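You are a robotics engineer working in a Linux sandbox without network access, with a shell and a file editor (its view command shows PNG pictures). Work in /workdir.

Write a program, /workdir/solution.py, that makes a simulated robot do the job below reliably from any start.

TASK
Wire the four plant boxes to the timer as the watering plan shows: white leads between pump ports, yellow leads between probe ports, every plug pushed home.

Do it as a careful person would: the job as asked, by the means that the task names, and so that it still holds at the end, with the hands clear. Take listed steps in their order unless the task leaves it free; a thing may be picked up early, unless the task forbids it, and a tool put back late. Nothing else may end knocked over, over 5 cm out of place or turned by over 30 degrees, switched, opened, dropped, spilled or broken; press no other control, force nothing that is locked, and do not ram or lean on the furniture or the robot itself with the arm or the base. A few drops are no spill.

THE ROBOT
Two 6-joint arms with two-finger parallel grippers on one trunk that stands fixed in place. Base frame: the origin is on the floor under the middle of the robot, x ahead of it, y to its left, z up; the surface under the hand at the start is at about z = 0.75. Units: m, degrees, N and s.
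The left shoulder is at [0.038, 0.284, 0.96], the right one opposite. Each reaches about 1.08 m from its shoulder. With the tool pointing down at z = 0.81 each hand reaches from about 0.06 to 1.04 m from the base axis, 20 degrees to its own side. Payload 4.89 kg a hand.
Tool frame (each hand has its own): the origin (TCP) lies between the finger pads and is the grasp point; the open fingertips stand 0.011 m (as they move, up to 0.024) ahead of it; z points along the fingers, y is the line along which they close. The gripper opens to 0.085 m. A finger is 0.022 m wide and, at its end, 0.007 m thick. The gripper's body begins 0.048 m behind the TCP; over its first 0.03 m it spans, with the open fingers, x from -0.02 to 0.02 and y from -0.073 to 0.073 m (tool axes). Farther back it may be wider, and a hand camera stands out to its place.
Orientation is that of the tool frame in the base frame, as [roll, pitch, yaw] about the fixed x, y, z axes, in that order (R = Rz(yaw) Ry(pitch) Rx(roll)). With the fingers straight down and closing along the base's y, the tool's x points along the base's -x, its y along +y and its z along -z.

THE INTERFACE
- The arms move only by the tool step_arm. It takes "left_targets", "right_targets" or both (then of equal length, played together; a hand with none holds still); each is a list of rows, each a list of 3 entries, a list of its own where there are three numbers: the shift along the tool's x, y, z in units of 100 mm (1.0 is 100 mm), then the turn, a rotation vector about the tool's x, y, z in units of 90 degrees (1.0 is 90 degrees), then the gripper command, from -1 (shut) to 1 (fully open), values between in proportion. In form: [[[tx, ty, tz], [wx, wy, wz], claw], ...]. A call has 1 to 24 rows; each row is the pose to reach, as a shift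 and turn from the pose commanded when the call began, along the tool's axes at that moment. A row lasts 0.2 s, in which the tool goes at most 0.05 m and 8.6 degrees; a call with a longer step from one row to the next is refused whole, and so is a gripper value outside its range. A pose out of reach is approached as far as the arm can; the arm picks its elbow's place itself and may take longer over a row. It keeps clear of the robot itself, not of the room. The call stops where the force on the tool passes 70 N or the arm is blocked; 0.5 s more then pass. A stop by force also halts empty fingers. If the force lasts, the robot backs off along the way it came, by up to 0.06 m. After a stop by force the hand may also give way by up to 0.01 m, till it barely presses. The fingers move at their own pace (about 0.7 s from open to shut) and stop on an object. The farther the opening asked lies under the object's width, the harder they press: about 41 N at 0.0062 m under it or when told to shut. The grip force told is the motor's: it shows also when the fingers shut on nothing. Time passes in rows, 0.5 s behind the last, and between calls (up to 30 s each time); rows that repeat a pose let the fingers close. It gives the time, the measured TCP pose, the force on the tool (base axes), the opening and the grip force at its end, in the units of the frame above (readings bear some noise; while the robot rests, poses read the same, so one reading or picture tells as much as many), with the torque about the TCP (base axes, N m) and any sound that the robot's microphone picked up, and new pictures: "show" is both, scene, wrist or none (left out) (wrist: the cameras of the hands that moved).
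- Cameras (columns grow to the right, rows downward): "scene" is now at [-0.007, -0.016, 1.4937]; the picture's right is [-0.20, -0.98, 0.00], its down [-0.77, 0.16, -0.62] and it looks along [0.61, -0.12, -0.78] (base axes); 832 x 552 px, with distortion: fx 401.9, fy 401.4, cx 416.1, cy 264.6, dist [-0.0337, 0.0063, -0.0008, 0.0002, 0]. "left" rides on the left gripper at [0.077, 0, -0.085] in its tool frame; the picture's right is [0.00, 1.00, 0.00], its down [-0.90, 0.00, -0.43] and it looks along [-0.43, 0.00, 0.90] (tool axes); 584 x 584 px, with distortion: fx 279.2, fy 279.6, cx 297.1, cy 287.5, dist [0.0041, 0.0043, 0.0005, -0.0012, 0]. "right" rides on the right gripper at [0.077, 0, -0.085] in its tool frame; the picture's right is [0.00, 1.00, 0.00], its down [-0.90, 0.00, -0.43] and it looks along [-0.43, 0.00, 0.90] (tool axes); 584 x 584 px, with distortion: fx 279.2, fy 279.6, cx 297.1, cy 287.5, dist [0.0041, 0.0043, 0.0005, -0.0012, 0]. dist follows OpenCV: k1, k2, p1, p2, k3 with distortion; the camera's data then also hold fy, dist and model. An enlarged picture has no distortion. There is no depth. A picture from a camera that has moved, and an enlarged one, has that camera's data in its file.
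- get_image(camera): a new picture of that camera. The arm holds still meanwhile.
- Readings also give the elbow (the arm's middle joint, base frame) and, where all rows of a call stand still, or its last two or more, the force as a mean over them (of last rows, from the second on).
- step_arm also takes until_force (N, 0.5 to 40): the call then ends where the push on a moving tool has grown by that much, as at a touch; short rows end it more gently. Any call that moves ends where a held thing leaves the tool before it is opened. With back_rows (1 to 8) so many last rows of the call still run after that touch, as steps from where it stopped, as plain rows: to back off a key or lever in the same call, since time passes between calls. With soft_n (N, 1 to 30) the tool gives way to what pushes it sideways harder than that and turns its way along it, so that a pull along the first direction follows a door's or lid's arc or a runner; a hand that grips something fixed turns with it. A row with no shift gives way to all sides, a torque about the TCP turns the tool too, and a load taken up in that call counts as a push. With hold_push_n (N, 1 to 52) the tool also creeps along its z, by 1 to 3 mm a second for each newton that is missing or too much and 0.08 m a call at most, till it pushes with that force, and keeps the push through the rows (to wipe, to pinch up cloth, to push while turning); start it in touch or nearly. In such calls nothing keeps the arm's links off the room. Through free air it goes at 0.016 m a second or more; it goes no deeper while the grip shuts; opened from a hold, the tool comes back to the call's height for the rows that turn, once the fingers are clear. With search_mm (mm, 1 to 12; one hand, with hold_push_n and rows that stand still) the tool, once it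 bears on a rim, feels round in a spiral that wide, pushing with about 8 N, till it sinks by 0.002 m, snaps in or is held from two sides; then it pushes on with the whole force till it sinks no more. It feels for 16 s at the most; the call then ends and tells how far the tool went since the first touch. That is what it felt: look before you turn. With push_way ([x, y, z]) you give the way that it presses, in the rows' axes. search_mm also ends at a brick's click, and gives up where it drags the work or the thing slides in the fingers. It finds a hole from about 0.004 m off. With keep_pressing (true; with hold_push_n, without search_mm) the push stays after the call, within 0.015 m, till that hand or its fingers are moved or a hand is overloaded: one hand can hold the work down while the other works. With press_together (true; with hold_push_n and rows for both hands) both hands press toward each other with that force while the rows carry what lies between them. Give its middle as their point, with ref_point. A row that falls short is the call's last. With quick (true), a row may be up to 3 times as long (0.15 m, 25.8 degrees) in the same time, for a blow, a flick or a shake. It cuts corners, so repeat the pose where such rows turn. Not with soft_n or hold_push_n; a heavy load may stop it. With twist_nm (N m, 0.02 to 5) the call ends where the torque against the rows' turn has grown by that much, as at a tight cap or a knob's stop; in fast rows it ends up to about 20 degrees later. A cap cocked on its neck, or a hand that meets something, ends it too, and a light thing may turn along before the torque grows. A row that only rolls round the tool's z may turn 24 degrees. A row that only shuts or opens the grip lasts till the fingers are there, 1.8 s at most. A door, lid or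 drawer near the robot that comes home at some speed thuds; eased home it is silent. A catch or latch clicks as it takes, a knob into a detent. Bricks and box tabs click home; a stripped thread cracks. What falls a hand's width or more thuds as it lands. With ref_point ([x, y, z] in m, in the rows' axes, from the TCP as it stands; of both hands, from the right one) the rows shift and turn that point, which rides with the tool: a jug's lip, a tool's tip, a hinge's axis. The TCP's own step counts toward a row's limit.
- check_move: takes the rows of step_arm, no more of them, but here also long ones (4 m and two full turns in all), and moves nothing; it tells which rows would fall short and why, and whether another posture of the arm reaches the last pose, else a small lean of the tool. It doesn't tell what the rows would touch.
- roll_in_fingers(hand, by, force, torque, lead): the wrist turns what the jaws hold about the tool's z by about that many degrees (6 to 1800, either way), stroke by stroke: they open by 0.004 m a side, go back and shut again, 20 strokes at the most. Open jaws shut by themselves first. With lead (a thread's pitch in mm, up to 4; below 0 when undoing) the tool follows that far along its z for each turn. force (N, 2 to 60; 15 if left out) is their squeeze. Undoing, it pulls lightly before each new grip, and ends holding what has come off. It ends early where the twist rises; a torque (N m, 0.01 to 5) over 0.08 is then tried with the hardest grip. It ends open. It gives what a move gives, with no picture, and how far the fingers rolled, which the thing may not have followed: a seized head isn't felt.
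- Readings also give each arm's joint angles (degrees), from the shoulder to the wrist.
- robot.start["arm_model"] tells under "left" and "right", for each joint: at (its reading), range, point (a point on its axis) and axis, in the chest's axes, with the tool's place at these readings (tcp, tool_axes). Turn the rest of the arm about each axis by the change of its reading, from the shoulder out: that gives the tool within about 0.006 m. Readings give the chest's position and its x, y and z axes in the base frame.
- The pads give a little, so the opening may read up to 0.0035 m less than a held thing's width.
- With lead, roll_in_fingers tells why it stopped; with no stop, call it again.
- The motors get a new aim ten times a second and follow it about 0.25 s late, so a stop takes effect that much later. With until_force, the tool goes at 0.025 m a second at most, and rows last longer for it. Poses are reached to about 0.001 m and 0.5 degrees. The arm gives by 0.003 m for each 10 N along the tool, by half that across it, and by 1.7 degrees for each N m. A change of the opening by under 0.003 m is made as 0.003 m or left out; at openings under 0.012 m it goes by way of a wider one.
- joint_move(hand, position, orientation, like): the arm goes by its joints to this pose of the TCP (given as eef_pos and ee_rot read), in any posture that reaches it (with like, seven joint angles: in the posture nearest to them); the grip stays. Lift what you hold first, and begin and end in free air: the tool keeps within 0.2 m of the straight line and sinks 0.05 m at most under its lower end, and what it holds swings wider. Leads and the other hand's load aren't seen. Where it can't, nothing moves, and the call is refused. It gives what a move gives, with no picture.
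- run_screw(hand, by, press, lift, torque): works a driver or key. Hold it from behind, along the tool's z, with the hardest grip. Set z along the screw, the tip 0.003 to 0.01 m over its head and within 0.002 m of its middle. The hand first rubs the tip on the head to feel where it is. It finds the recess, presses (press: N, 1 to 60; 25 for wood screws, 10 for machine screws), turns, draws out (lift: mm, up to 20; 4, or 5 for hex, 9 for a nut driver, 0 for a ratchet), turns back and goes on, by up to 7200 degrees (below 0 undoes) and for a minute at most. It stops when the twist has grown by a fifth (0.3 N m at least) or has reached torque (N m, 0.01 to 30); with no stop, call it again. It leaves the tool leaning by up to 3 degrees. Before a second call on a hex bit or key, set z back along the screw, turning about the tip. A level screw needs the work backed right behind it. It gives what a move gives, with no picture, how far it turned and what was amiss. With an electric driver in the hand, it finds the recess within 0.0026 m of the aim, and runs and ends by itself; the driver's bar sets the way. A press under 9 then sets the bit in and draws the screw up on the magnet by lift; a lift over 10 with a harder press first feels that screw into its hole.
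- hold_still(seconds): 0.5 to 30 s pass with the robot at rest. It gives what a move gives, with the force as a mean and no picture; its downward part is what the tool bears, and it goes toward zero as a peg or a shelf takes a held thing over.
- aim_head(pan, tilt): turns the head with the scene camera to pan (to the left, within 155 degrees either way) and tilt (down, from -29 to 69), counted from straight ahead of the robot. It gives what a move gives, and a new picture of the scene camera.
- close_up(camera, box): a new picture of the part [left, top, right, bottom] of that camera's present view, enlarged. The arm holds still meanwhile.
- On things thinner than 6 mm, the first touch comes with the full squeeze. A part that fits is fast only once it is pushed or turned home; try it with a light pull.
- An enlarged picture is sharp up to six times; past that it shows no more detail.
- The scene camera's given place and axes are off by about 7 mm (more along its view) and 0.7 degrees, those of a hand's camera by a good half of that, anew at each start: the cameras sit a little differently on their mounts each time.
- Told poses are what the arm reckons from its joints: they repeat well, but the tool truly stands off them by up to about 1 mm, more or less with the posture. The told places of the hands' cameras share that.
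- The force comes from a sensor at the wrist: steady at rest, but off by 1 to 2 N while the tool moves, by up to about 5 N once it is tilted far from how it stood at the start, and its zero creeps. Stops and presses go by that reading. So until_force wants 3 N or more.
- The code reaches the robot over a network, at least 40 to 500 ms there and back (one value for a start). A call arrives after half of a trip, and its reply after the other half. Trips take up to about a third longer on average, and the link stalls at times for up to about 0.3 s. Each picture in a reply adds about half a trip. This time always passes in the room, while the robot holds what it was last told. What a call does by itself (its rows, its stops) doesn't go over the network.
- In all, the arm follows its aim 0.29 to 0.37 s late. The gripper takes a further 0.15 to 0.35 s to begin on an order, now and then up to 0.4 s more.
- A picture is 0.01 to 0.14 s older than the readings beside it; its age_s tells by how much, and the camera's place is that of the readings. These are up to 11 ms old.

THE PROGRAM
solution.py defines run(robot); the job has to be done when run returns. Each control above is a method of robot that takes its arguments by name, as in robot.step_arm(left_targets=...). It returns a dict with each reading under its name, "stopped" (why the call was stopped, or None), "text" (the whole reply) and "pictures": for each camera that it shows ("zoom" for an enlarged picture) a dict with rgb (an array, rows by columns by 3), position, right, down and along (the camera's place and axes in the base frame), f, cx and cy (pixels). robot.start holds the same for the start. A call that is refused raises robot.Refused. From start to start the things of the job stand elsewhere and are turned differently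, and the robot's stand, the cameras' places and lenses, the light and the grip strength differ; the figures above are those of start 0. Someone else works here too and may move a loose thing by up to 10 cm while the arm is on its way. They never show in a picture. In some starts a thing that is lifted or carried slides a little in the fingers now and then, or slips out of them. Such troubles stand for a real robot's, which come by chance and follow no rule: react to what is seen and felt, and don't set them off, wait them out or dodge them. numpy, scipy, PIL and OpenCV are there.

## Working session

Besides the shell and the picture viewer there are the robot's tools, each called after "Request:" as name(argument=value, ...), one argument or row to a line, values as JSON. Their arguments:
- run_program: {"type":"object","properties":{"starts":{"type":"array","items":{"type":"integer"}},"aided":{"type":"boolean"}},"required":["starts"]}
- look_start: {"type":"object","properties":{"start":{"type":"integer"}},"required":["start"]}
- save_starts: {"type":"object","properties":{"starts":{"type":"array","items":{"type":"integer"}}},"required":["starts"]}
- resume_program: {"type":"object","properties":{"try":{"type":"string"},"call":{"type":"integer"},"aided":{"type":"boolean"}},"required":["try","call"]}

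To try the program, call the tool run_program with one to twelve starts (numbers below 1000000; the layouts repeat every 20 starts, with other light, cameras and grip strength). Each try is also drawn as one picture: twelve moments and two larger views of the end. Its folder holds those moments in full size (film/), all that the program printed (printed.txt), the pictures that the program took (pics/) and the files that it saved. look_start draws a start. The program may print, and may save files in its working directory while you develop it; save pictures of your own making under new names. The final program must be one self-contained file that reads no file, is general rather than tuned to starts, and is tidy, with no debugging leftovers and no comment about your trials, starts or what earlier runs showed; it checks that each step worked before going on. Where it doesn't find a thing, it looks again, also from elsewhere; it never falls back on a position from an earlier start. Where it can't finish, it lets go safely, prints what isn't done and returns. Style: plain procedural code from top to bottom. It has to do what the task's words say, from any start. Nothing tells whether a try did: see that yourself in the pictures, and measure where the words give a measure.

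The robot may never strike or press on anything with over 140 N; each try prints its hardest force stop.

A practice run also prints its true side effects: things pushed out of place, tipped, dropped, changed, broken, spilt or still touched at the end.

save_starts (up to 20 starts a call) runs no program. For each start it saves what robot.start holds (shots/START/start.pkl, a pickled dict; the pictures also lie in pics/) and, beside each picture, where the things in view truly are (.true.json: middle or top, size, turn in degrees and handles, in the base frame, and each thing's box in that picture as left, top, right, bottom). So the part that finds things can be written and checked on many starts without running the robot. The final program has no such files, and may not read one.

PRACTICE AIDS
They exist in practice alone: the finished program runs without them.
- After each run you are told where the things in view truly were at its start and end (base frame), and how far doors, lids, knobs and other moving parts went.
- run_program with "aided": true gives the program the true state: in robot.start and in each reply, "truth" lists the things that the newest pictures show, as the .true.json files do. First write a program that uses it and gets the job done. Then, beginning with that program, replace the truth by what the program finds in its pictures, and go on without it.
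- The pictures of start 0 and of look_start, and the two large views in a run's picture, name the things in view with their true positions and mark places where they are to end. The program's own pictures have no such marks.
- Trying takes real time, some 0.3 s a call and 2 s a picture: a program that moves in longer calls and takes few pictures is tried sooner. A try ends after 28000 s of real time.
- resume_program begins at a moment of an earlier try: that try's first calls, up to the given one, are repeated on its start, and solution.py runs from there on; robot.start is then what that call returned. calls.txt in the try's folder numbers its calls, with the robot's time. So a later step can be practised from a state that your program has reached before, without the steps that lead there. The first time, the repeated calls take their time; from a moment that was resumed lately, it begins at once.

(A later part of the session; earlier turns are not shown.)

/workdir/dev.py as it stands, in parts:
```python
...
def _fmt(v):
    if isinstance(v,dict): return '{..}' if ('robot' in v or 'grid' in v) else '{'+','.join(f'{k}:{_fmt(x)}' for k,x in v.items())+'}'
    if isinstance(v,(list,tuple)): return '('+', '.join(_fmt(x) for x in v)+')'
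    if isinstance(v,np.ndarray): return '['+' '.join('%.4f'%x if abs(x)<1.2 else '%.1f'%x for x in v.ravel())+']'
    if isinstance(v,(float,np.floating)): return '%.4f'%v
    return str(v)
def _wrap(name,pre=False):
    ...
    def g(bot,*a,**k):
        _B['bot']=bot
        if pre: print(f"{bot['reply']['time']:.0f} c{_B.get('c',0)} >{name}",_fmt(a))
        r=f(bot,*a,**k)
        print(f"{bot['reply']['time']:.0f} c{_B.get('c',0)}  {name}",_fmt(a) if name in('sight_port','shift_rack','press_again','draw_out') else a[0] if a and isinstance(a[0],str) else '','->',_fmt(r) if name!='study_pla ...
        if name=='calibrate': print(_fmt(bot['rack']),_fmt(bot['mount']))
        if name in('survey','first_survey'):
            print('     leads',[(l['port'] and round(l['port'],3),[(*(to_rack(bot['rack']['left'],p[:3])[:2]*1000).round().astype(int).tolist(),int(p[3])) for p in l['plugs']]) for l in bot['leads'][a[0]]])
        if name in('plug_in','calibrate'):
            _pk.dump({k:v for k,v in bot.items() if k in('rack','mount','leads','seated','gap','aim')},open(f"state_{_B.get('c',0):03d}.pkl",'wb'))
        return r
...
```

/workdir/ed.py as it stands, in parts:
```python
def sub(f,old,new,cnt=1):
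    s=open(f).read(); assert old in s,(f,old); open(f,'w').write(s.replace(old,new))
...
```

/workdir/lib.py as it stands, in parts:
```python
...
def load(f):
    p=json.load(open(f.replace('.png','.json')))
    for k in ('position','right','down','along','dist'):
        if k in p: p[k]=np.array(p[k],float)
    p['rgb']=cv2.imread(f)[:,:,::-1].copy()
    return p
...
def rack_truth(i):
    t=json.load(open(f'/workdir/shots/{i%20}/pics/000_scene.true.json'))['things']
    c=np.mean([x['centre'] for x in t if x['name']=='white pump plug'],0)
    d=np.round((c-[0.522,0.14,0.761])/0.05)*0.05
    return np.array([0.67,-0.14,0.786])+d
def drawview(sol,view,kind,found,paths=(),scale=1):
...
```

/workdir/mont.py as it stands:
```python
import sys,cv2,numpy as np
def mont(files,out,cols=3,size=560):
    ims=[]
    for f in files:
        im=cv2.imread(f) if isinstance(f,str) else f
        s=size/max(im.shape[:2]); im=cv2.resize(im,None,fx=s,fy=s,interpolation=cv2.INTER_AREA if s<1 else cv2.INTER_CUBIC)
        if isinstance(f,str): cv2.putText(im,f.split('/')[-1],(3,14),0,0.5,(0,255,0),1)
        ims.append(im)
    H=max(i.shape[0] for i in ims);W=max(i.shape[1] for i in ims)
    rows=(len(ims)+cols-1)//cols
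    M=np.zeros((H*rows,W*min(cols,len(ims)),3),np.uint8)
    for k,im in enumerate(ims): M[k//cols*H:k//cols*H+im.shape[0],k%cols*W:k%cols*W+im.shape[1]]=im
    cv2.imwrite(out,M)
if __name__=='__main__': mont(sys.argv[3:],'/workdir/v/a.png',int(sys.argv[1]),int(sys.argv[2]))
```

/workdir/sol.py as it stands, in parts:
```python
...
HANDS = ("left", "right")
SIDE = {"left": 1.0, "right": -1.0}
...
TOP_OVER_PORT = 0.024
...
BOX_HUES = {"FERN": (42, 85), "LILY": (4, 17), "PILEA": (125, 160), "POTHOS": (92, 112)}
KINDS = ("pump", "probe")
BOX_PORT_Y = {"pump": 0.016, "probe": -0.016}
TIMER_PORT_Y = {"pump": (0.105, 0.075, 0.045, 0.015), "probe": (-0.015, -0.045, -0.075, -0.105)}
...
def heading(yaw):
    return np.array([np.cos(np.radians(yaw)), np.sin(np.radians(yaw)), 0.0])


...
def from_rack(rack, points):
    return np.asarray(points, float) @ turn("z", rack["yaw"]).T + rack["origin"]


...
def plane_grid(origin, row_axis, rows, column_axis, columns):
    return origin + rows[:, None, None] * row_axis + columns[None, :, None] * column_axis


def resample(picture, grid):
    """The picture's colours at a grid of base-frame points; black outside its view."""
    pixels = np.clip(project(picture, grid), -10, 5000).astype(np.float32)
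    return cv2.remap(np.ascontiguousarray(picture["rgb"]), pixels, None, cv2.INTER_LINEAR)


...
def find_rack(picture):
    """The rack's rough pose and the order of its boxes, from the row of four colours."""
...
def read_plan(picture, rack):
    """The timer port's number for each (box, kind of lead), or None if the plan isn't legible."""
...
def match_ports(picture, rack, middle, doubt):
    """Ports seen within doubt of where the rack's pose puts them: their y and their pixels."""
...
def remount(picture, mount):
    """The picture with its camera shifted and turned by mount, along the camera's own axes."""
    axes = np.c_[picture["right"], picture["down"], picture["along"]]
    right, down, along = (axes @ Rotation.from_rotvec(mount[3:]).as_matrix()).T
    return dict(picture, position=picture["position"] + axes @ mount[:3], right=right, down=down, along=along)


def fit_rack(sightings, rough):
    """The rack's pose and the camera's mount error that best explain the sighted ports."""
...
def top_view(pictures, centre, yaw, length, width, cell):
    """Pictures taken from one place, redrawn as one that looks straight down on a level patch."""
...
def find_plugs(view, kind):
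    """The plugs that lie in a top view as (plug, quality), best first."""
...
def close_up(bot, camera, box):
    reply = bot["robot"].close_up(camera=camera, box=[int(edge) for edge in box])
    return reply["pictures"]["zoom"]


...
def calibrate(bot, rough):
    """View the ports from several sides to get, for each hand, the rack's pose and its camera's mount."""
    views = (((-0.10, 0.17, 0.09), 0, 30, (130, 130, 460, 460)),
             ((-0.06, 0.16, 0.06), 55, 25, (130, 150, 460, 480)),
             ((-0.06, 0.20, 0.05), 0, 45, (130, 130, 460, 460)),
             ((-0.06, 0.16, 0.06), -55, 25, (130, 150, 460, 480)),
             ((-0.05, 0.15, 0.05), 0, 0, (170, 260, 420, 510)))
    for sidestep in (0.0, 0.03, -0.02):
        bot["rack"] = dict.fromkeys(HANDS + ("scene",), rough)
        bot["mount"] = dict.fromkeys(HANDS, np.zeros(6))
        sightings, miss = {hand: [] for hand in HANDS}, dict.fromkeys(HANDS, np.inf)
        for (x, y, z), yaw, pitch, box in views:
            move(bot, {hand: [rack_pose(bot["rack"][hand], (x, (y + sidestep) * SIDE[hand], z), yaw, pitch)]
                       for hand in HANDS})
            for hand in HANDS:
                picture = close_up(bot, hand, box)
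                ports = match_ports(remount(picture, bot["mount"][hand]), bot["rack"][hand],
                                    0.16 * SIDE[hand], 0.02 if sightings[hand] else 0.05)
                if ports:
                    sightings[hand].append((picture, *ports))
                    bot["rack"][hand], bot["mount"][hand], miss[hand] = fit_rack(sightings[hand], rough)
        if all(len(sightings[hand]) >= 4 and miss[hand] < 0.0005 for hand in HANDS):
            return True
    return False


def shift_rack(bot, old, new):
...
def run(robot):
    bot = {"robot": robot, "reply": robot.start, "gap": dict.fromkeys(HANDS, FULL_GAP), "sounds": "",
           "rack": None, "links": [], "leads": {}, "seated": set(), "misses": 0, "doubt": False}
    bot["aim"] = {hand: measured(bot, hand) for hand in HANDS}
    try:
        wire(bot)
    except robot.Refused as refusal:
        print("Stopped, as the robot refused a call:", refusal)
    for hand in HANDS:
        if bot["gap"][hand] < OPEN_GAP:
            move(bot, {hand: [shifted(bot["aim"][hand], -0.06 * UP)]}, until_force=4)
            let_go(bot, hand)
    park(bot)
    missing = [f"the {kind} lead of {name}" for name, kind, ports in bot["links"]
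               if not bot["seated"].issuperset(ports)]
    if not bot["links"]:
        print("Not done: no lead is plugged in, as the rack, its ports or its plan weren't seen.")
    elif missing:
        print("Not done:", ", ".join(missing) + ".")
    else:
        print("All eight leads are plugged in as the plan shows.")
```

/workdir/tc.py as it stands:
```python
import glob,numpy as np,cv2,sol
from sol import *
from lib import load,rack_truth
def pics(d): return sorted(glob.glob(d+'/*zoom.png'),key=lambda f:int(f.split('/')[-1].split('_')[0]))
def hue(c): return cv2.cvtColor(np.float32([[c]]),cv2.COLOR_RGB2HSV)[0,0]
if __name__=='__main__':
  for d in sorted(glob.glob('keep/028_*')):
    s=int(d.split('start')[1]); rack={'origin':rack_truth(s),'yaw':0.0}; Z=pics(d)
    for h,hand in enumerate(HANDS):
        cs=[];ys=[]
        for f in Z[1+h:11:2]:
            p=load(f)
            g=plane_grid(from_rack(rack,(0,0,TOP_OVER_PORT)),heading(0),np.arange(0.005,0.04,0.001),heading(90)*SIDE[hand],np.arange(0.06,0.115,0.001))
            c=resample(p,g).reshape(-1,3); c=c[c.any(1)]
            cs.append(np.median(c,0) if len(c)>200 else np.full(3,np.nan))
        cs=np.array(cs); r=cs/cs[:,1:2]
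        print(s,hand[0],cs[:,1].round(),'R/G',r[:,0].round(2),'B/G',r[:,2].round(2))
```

View /workdir/v/a.png

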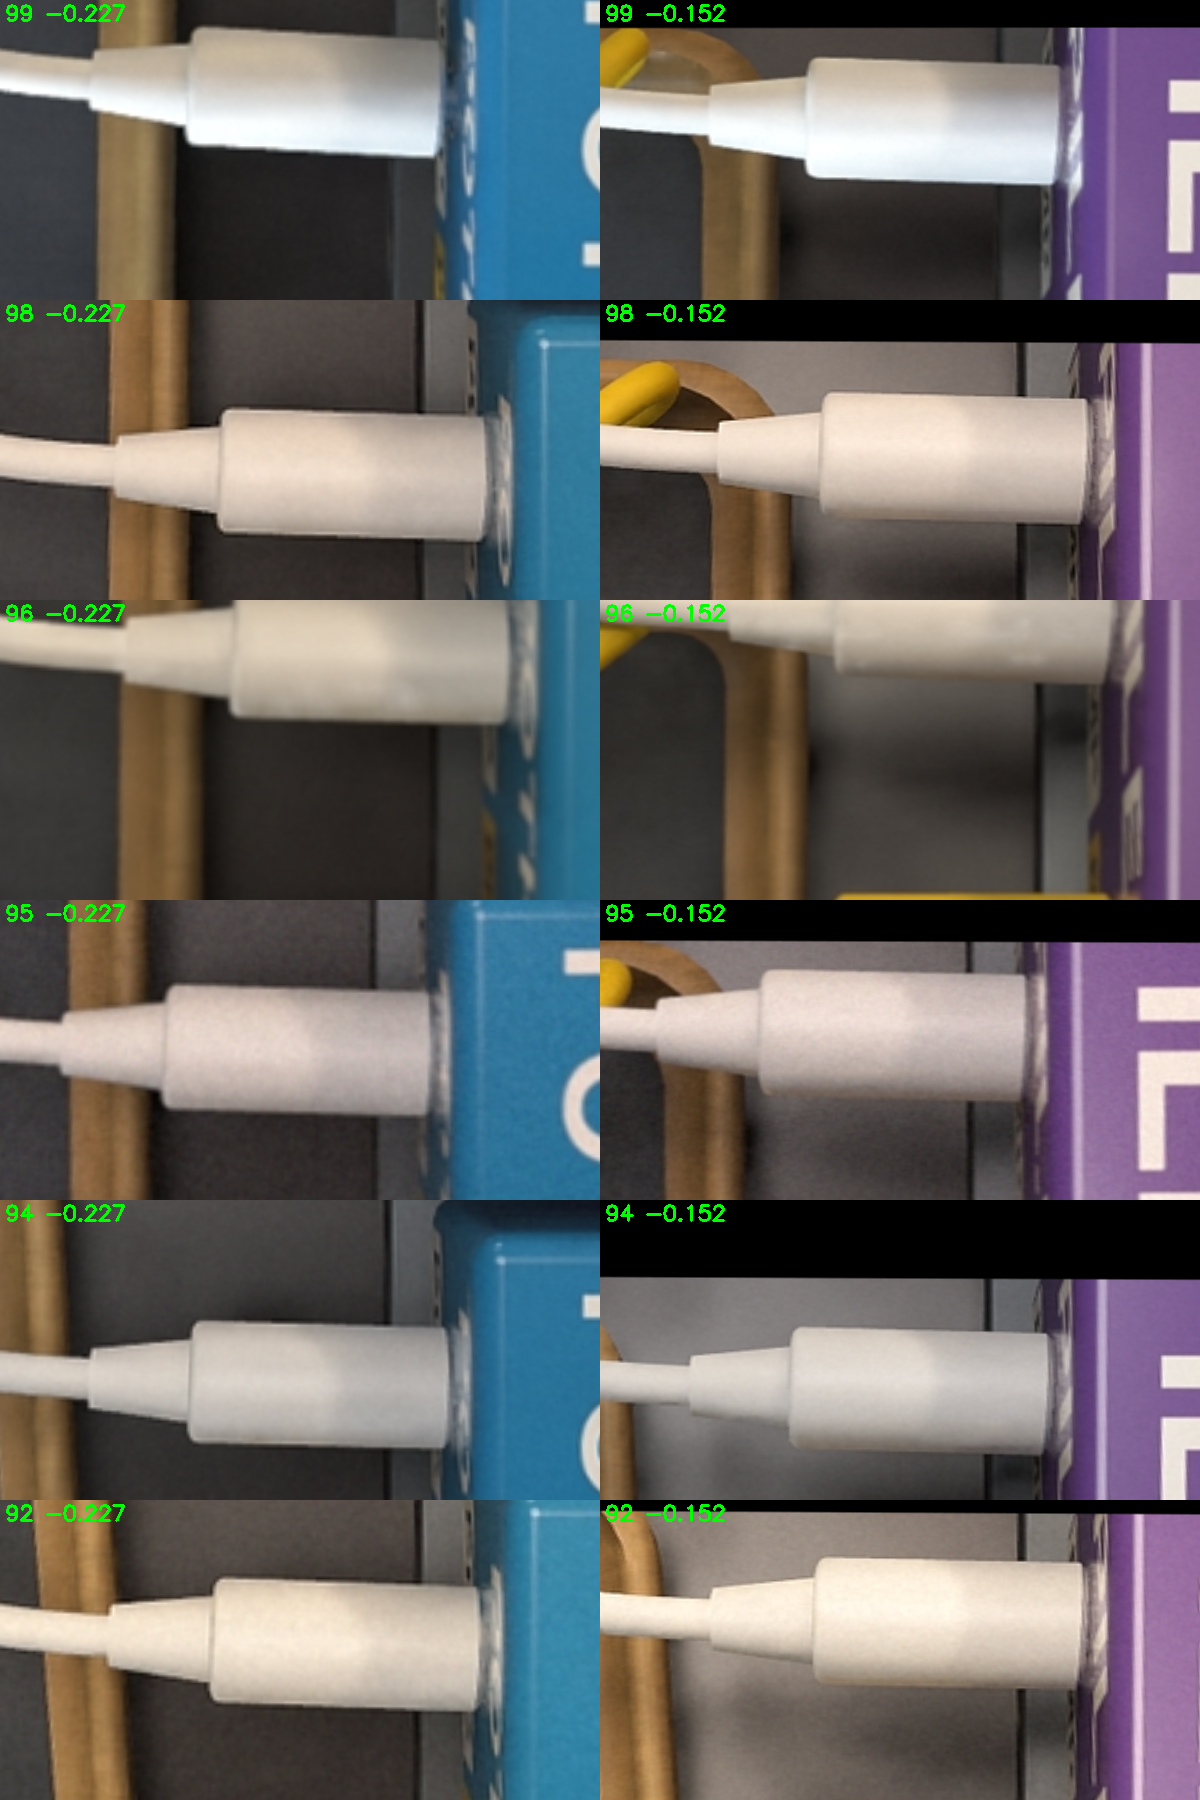

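```bash
cd /workdir && cat > _x.py <<'E'
from ed import *
sub('src/10_head.py','''KINDS = ("pump", "probe")
''','''TIMER_GREY = np.array([1.06, 1.0, 0.93])
KINDS = ("pump", "probe")
''')
s=open('src/30_rack.py').read().rstrip('\n')
s+='''


def colour_gains(pictures, rack):
    """Factors for red, green and blue that take the cast out of a camera's pictures of the timer's grey top."""
    grid = plane_grid(from_rack(rack, (0, 0, TOP_OVER_PORT)), heading(rack["yaw"]), np.arange(0.005, 0.04, 0.001),
                      heading(rack["yaw"] + 90), np.arange(-0.115, 0.115, 0.001))
    colours = np.concatenate([resample(picture, grid).reshape(-1, 3) for picture in pictures])
    colours = colours[(colours.min(axis=1) > 70) & (colours.max(axis=1) < 245)]
    if len(colours) < 200:
        return np.ones(3)
    return np.clip(TIMER_GREY / np.median(colours / colours[:, 1:2], axis=0), 0.75, 1.33)
'''
open('src/30_rack.py','w').write(s+'\n')
sub(M,'''    reply = bot["robot"].close_up(camera=camera, box=[int(edge) for edge in box])
    return reply["pictures"]["zoom"]
''','''    picture = bot["robot"].close_up(camera=camera, box=[int(edge) for edge in box])["pictures"]["zoom"]
    gains = bot["gains"].get(camera, np.ones(3))
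    return dict(picture, rgb=cv2.transform(np.ascontiguousarray(picture["rgb"]), np.diag(gains)))
''')
sub(S,'''to get, for each hand, the rack's pose and its camera's mount."""''','''to get, for each hand, the rack's pose and its camera's mount and cast."""''')
sub(S,'''miss[hand] < 0.0005 for hand in HANDS):
            return True''','''miss[hand] < 0.0005 for hand in HANDS):
            for hand in HANDS:
                pictures = [remount(picture, bot["mount"][hand]) for picture, _, _ in sightings[hand]]
                bot["gains"][hand] = colour_gains(pictures, bot["rack"][hand])
            return True''')
sub(J,'''"rack": None, "links"''','''"rack": None, "gains": {}, "links"''')
sub('dev.py',"('rack','mount','leads'","('rack','gains','mount','leads'")
sub('dev.py',"_fmt(bot['mount']))","_fmt(bot['mount']),_fmt(bot['gains']))")
E
python _x.py; ./build.sh; grep -n -B3 -A3 "seeing the leads" sol.py; awk 'length>120' sol.py; cat xr.py
cat > tg.py <<'E'
from tc import *
def calib(d,s):
    Z=pics(d); rough={'origin':rack_truth(s),'yaw':0.0,'boxes':[]}; out={}
    for h,hand in enumerate(HANDS):
        rack,mount,S=rough,np.zeros(6),[]
        for f in Z[1+h:11:2]:
            p=load(f); ports=match_ports(remount(p,mount),rack,0.16*SIDE[hand],0.02 if S else 0.05)
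            if ports: S.append((p,*ports)); rack,mount,miss=fit_rack(S,rough)
        out[hand]=(rack,mount,colour_gains([remount(p,mount) for p,_,_ in S],rack))
    return out
def which(p,d):
    Z=pics(d); return None
if __name__=='__main__':
  import pickle,sys
  R={}
  for d in sorted(glob.glob('runs/02[58]_*/pics')):
    if len(pics(d))<12: continue
    s=int(d.split('start')[1].split('/')[0]); c=calib(d,s); R[d]=c
    print(d,c['left'][2].round(2),c['right'][2].round(2))
  pickle.dump(R,open('keep/calib.pkl','wb'))
E
python tg.py; cat runs/028_start100/pics/$(ls runs/028_start100/pics | grep zoom.json | sed -n 15p)
```

```text
297-    return np.clip(TIMER_GREY / np.median(colours / colours[:, 1:2], axis=0), 0.75, 1.33)
298-
299-
300:# ---------------------------------------------------------------- seeing the leads
301-# A plug is (x, y, z, yaw, tilt): the middle of its body and the way its pin points.
302-
303-def lead_likeness(rgb, cell):
# usage: python3 xr.py state.pkl startno body.py  -> builds solution.py for resume_program
import sys,pickle,subprocess,numpy as np,textwrap
st=pickle.load(open(sys.argv[1],'rb')); S=pickle.load(open(f'shots/{sys.argv[2]}/start.pkl','rb'))
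S={k:v for k,v in S.items() if k not in('text','truth')}
shapes={c:p['rgb'].shape for c,p in S['pictures'].items()}
S['pictures']={c:{k:v for k,v in p.items() if k!='rgb'} for c,p in S['pictures'].items()}
open('_x.py','w').write(f'''
import pickle
STATE=pickle.loads({pickle.dumps(st)!r})
START=pickle.loads({pickle.dumps(S)!r})
for _c,_s in {shapes!r}.items(): START['pictures'][_c]['rgb']=np.zeros(_s,np.uint8)
_B['limit']=1e5
def _run(robot):
    now=robot.start; robot.start=START
    bot=dict(STATE,robot=robot,reply=now,sounds='',misses=0,doubt=False,views=[]); _B['bot']=bot
    bot['aim']={{h:measured(bot,h) for h in HANDS}}
'''+textwrap.indent(open(sys.argv[3]).read(),'    '))
subprocess.run(['./build.sh','dev.py','_x.py'])
runs/025_start11/pics [1.01 1.   1.01] [1.01 1.   1.  ]
runs/025_start12/pics [0.99 1.   1.  ] [1.01 1.   0.99]
runs/025_start13/pics [0.99 1.   1.02] [0.98 1.   1.03]
runs/025_start32/pics [1.03 1.   0.97] [1.02 1.   1.06]
runs/025_start5/pics [1.02 1.   0.98] [1.04 1.   0.99]
runs/025_start9/pics [0.99 1.   0.99] [0.99 1.   0.99]
runs/028_start100/pics [0.88 1.   1.08] [1.   1.   0.99]
runs/028_start84/pics [0.94 1.   1.07] [0.96 1.   1.04]
runs/028_start85/pics [0.99 1.   1.01] [1. 1. 1.]
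runs/028_start87/pics [1.03 1.   0.97] [1.   1.   0.99]
runs/028_start88/pics [0.97 1.   1.03] [1.01 1.   1.01]
runs/028_start91/pics [1.01 1.   1.  ] [0.98 1.   0.99]
runs/028_start92/pics [1.02 1.   1.02] [0.99 1.   1.03]
runs/028_start94/pics [1.01 1.   0.99] [1.02 1.   0.97]
runs/028_start95/pics [0.98 1.   0.97] [0.97 1.   0.98]
runs/028_start96/pics [1.05 1.   0.99] [0.99 1.   1.04]
runs/028_start98/pics [1. 1. 1.] [0.97 1.   1.01]
runs/028_start99/pics [1.04 1.   0.99] [1.01 1.   1.  ]
{"position": [0.435, -0.1391, 1.0597], "right": [0.0111, 0.9999, -0.0041], "down": [0.8447, -0.0072, 0.5352], "along": [0.5351, -0.0093, -0.8447], "f": 525.2, "cx": 47.1, "cy": 536.9, "age_s": 0.104}
```

```bash
cd /workdir && cat > _x.py <<'E'
from tc import *
import pickle
from mont import mont
from lib import drawview
import sol
d='runs/028_start100/pics'; C=pickle.load(open('keep/calib.pkl','rb'))[d]; rack,mount,g=C['left']
Z=pics(d); ims=[]
for k in (20,21,24,25):
    p=remount(load(Z[k]),mount); h,w=p['rgb'].shape[:2]
    r=p['along']+p['right']*(w/2-p['cx'])/p['f']+p['down']*(h/2-p['cy'])/p['f']
    c=p['position']+r*(0.761-p['position'][2])/r[2]
    for gains in (np.ones(3),g):
        q=dict(p,rgb=cv2.transform(p['rgb'],np.diag(gains)))
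        v=top_view([q],c,0,0.12,0.12,0.0004); f=find_plugs(v,'probe')
        ims+= [resample(q,v['grid'])[:,:,::-1].copy(),drawview(sol,v,'probe',f)]
mont(ims,'v/a.png',4,380)
E
python _x.py
```

```text
(no output)
```

View /workdir/v/a.png

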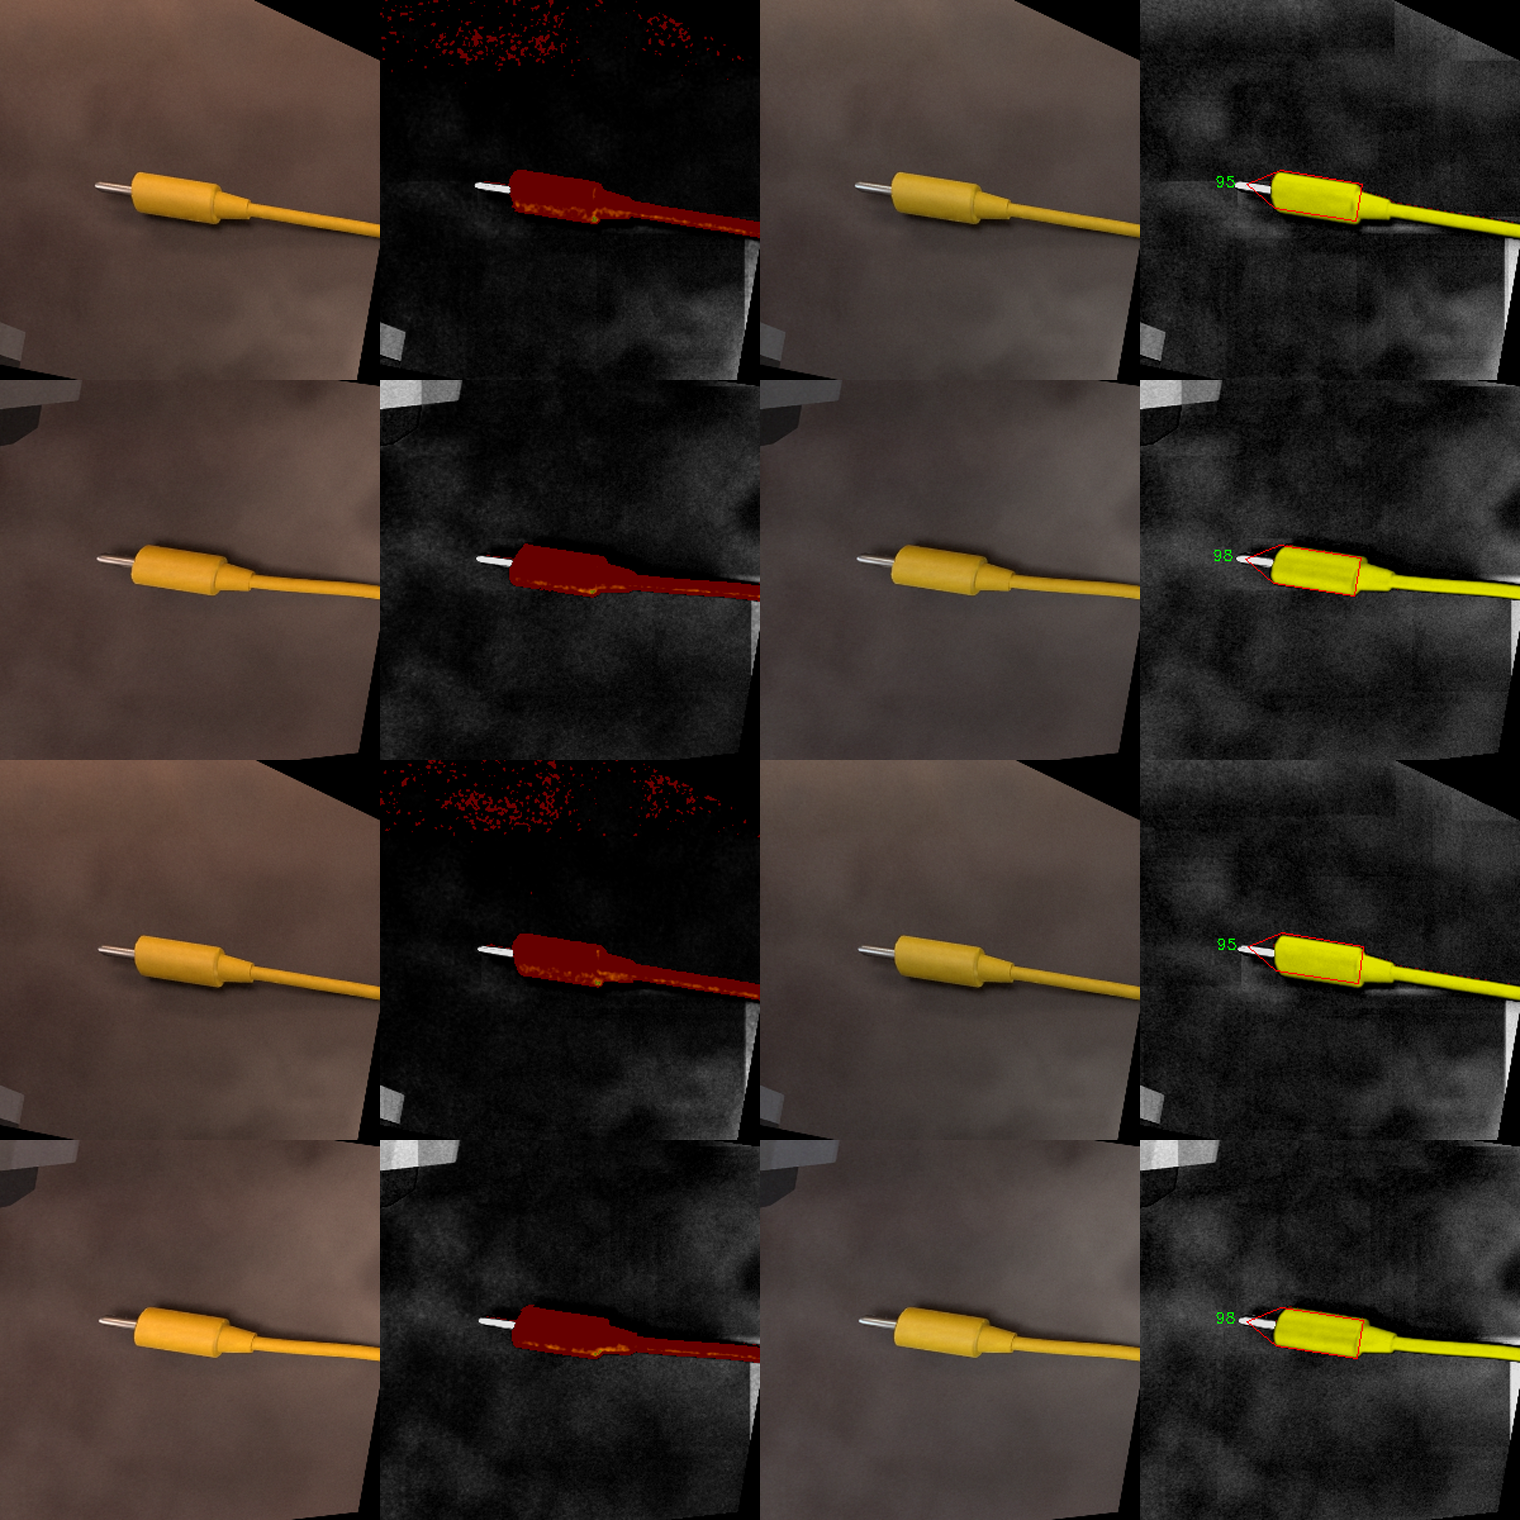

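```bash
cd /workdir && cat > _x.py <<'E'
from tc import *
import itertools
casts=[(1,1),(1.15,0.9),(0.87,1.12),(1.15,1.12),(0.87,0.88),(1.25,0.82),(0.8,1.2)]
for d in sorted(glob.glob('runs/02[58]_*/pics')):
    s=int(d.split('start')[1].split('/')[0])
    S=sorted(glob.glob(d+'/*scene.png'),key=lambda f:int(f.split('/')[-1].split('_')[0]))
    if len(S)<2: print(d,S); continue
    sc=load(S[1]); z=load(pics(d)[0]); out=[]
    for r,b in casts:
        T=lambda p:dict(p,rgb=cv2.transform(p['rgb'],np.diag([r,1,b])))
        rack=find_rack(T(sc))
        if rack is None: out.append('NORACK'); continue
        plan=read_plan(T(z),rack)
        out.append('%2d/%d/%s'%(np.linalg.norm(rack['origin']-rack_truth(s))*1000,rack['yaw'],'NONE' if plan is None else 'ok' if list(plan.values())==[2,4,1,3]*2 else 'WRONG'))
    print(s,out)
E
python _x.py
```

```text
11 ['22/0/ok', '22/0/ok', '24/2/ok', '22/0/ok', '22/0/ok', 'NORACK', '22/0/ok']
12 ['18/-2/ok', '19/0/ok', '18/-2/ok', '20/2/ok', '18/-2/ok', '24/8/NONE', '19/0/NONE']
13 ['15/0/ok', '20/2/NONE', '12/2/ok', '12/2/NONE', '17/0/ok', '451/-18/NONE', '15/0/ok']
32 ['11/0/ok', ' 8/0/ok', '11/0/ok', ' 8/0/ok', '12/-2/ok', '15/0/NONE', ' 8/0/ok']
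5 ['14/0/ok', '12/2/ok', '12/2/NONE', '13/4/ok', '11/0/ok', '11/0/ok', '18/-2/NONE']
9 ['10/0/ok', ' 8/0/ok', '10/0/ok', '10/0/ok', '10/0/ok', '50/2/NONE', '13/0/ok']
100 ['14/0/ok', ' 6/0/ok', '10/0/ok', ' 7/2/ok', '10/0/ok', '52/6/NONE', '10/0/ok']
84 ['18/0/ok', '15/2/ok', '18/0/ok', '15/0/ok', '18/0/ok', 'NORACK', '18/0/ok']
85 ['17/-2/ok', '18/0/ok', '22/0/ok', '22/0/ok', '16/-2/ok', '47/4/NONE', '22/0/ok']
87 [' 5/-2/ok', ' 5/0/ok', ' 5/0/ok', ' 9/2/ok', ' 9/-2/ok', 'NORACK', ' 9/0/ok']
88 ['18/0/ok', '29/10/NONE', '18/2/ok', '18/2/NONE', '18/0/ok', '493/6/NONE', '18/0/ok']
91 ['26/0/ok', '24/2/ok', '26/0/ok', '26/0/ok', '26/0/ok', '472/4/NONE', '26/0/ok']
92 ['12/0/ok', '12/0/ok', '12/0/ok', ' 8/0/ok', '12/0/ok', ' 3/0/NONE', '12/0/NONE']
94 ['23/2/ok', '19/2/ok', '24/0/ok', '19/2/ok', '23/2/ok', 'NORACK', '20/0/ok']
95 [' 6/0/ok', '11/2/ok', ' 6/0/ok', '10/0/ok', ' 6/0/ok', '144/18/NONE', '10/0/ok']
96 ['10/0/ok', '22/8/ok', ' 7/0/ok', ' 7/0/ok', '10/2/ok', '137/16/NONE', ' 6/0/ok']
98 ['12/0/ok', '10/2/ok', ' 8/2/ok', '12/0/NONE', '13/2/ok', 'NORACK', ' 8/2/ok']
99 ['15/2/ok', '13/0/ok', '15/2/ok', ' 9/4/ok', '14/-2/ok', '36/2/NONE', '17/0/ok']
```

```bash
cd /workdir && cat > _y.py <<'E'
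from tc import *
import pickle
C=pickle.load(open('keep/calib.pkl','rb'))
for d,c in C.items():
    out={h:[] for h in HANDS}
    for f in pics(d)[11:110]:
        p=load(f); y=p['position'][1]
        if abs(y)<0.08: continue
        hand='left' if y>0 else 'right'
        rgb=cv2.resize(p['rgb'],None,fx=0.4,fy=0.4,interpolation=cv2.INTER_AREA); r=[]
        for g in (np.ones(3),c[hand][2]):
            q=cv2.transform(rgb,np.diag(g)).astype(np.float32); h=cv2.cvtColor(q,cv2.COLOR_RGB2HSV)[...,0]
            lemon=(q[...,1]-(q[...,0]+q[...,2])/2)*(h<70); m=lemon>=np.percentile(lemon,99)
            r+=[np.median(h[m]),np.median(lemon[m])]
        if r[3]>30: out[hand].append(r[::2])
    print(d[9:-5],*[f"{h[0]} raw {np.percentile(np.array(v)[:,0],[0,50,100]).round()} wb {np.percentile(np.array(v)[:,1],[0,50,100]).round()}" for h,v in out.items() if v])
E
python _y.py
```

```text
start11 l raw [44. 47. 49.] wb [44. 46. 49.] r raw [45. 46. 47.] wb [45. 46. 47.]
start12 l raw [44. 46. 47.] wb [44. 46. 47.] r raw [45. 47. 52.] wb [44. 46. 52.]
start13 l raw [45. 53. 59.] wb [46. 54. 60.] r raw [43. 45. 59.] wb [44. 46. 60.]
start32 l raw [45. 47. 47.] wb [43. 45. 45.] r raw [46. 47. 48.] wb [44. 45. 46.]
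start5 l raw [45. 46. 51.] wb [44. 45. 51.] r raw [48. 49. 50.] wb [46. 46. 47.]
start9 l raw [44. 45. 48.] wb [44. 45. 48.] r raw [44. 45. 53.] wb [44. 45. 55.]
start100 r raw [39. 46. 46.] wb [39. 46. 46.]
start84 l raw [42. 44. 50.] wb [45. 47. 53.] r raw [43. 44. 46.] wb [45. 46. 48.]
start85 l raw [44. 46. 52.] wb [45. 47. 53.] r raw [45. 46. 48.] wb [45. 46. 48.]
start87 l raw [50. 58. 59.] wb [49. 58. 59.] r raw [45. 46. 50.] wb [45. 47. 51.]
start88 l raw [42. 44. 51.] wb [44. 46. 53.] r raw [44. 46. 50.] wb [44. 46. 50.]
start91 l raw [43. 45. 45.] wb [42. 45. 45.] r raw [43. 44. 46.] wb [44. 45. 47.]
start92 l raw [46. 47. 47.] wb [45. 46. 46.] r raw [44. 46. 53.] wb [45. 46. 53.]
start94 l raw [45. 49. 55.] wb [45. 48. 54.] r raw [45. 46. 56.] wb [44. 45. 56.]
start95 l raw [43. 44. 50.] wb [44. 46. 52.] r raw [43. 44. 49.] wb [44. 46. 51.]
start96 l raw [47. 49. 49.] wb [45. 46. 46.] r raw [44. 45. 51.] wb [45. 46. 51.]
start98 l raw [45. 45. 47.] wb [45. 46. 47.] r raw [44. 44. 50.] wb [45. 46. 52.]
start99 l raw [46. 49. 51.] wb [43. 47. 49.] r raw [49. 51. 54.] wb [49. 50. 53.]
```

```bash
cd /workdir && cat > _x.py <<'E'
from tc import *
from mont import mont
ims=[]
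for d in sorted(glob.glob('runs/02[58]_*/pics')):
    s=int(d.split('start')[1].split('/')[0])
    S=sorted(glob.glob(d+'/*scene.png'),key=lambda f:int(f.split('/')[-1].split('_')[0]))
    sc=load(S[1]); z=load(pics(d)[0]); rack=find_rack(sc)
    def gw(rgb,lo):
        c=rgb.reshape(-1,3); c=c[(c.min(1)>lo)&(c.max(1)<245)]; return (TIMER_GREY/np.median(c/c[:,1:2],axis=0)).round(2)[::2]
    print(s,'timer',colour_gains([sc],rack).round(2)[::2],'all70',gw(sc['rgb'],70),'all130',gw(sc['rgb'],130),'plan',gw(z['rgb'],70))
    if s in(13,88,5,100,96,12): ims+=[sc['rgb'][:,:,::-1].copy()]
mont(ims,'v/a.png',2,700)
E
python _x.py
```

```text
11 timer [1.02 1.  ] all70 [1.01 1.02] all130 [1.01 1.03] plan [1.   1.04]
12 timer [1.02 0.98] all70 [1.03 0.98] all130 [1.03 0.98] plan [1.03 0.99]
13 timer [0.95 1.  ] all70 [0.92 1.02] all130 [0.93 1.02] plan [0.92 1.05]
32 timer [1.01 0.99] all70 [0.96 1.04] all130 [0.98 1.03] plan [0.98 1.02]
5 timer [1.08 0.95] all70 [1.12 0.91] all130 [1.1  0.94] plan [1.09 0.95]
9 timer [0.97 1.02] all70 [0.99 0.98] all130 [0.96 1.04] plan [0.98 1.02]
100 timer [0.99 1.02] all70 [1.01 0.97] all130 [0.99 1.02] plan [0.98 1.03]
84 timer [0.99 1.01] all70 [0.99 1.01] all130 [0.99 1.02] plan [0.97 1.05]
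85 timer [1.01 1.  ] all70 [0.99 1.  ] all130 [1.01 1.01] plan [0.98 1.04]
87 timer [1.05 0.96] all70 [1.01 0.98] all130 [1.01 0.99] plan [1.   1.01]
88 timer [0.97 1.04] all70 [0.98 1.02] all130 [0.96 1.05] plan [0.96 1.06]
91 timer [1.   1.01] all70 [0.98 1.02] all130 [0.98 1.02] plan [0.98 1.04]
92 timer [1.06 0.99] all70 [1.05 0.99] all130 [1.04 1.01] plan [1.03 1.01]
94 timer [1.   0.98] all70 [1.   0.96] all130 [0.98 1.01] plan [0.98 1.  ]
95 timer [1.   1.02] all70 [0.99 1.02] all130 [0.99 1.04] plan [0.98 1.05]
96 timer [0.98 1.03] all70 [0.99 1.01] all130 [0.98 1.04] plan [0.97 1.04]
98 timer [0.99 1.02] all70 [0.99 1.01] all130 [0.97 1.04] plan [0.97 1.04]
99 timer [0.96 1.01] all70 [0.98 1.  ] all130 [0.98 1.01] plan [0.96 1.03]
```

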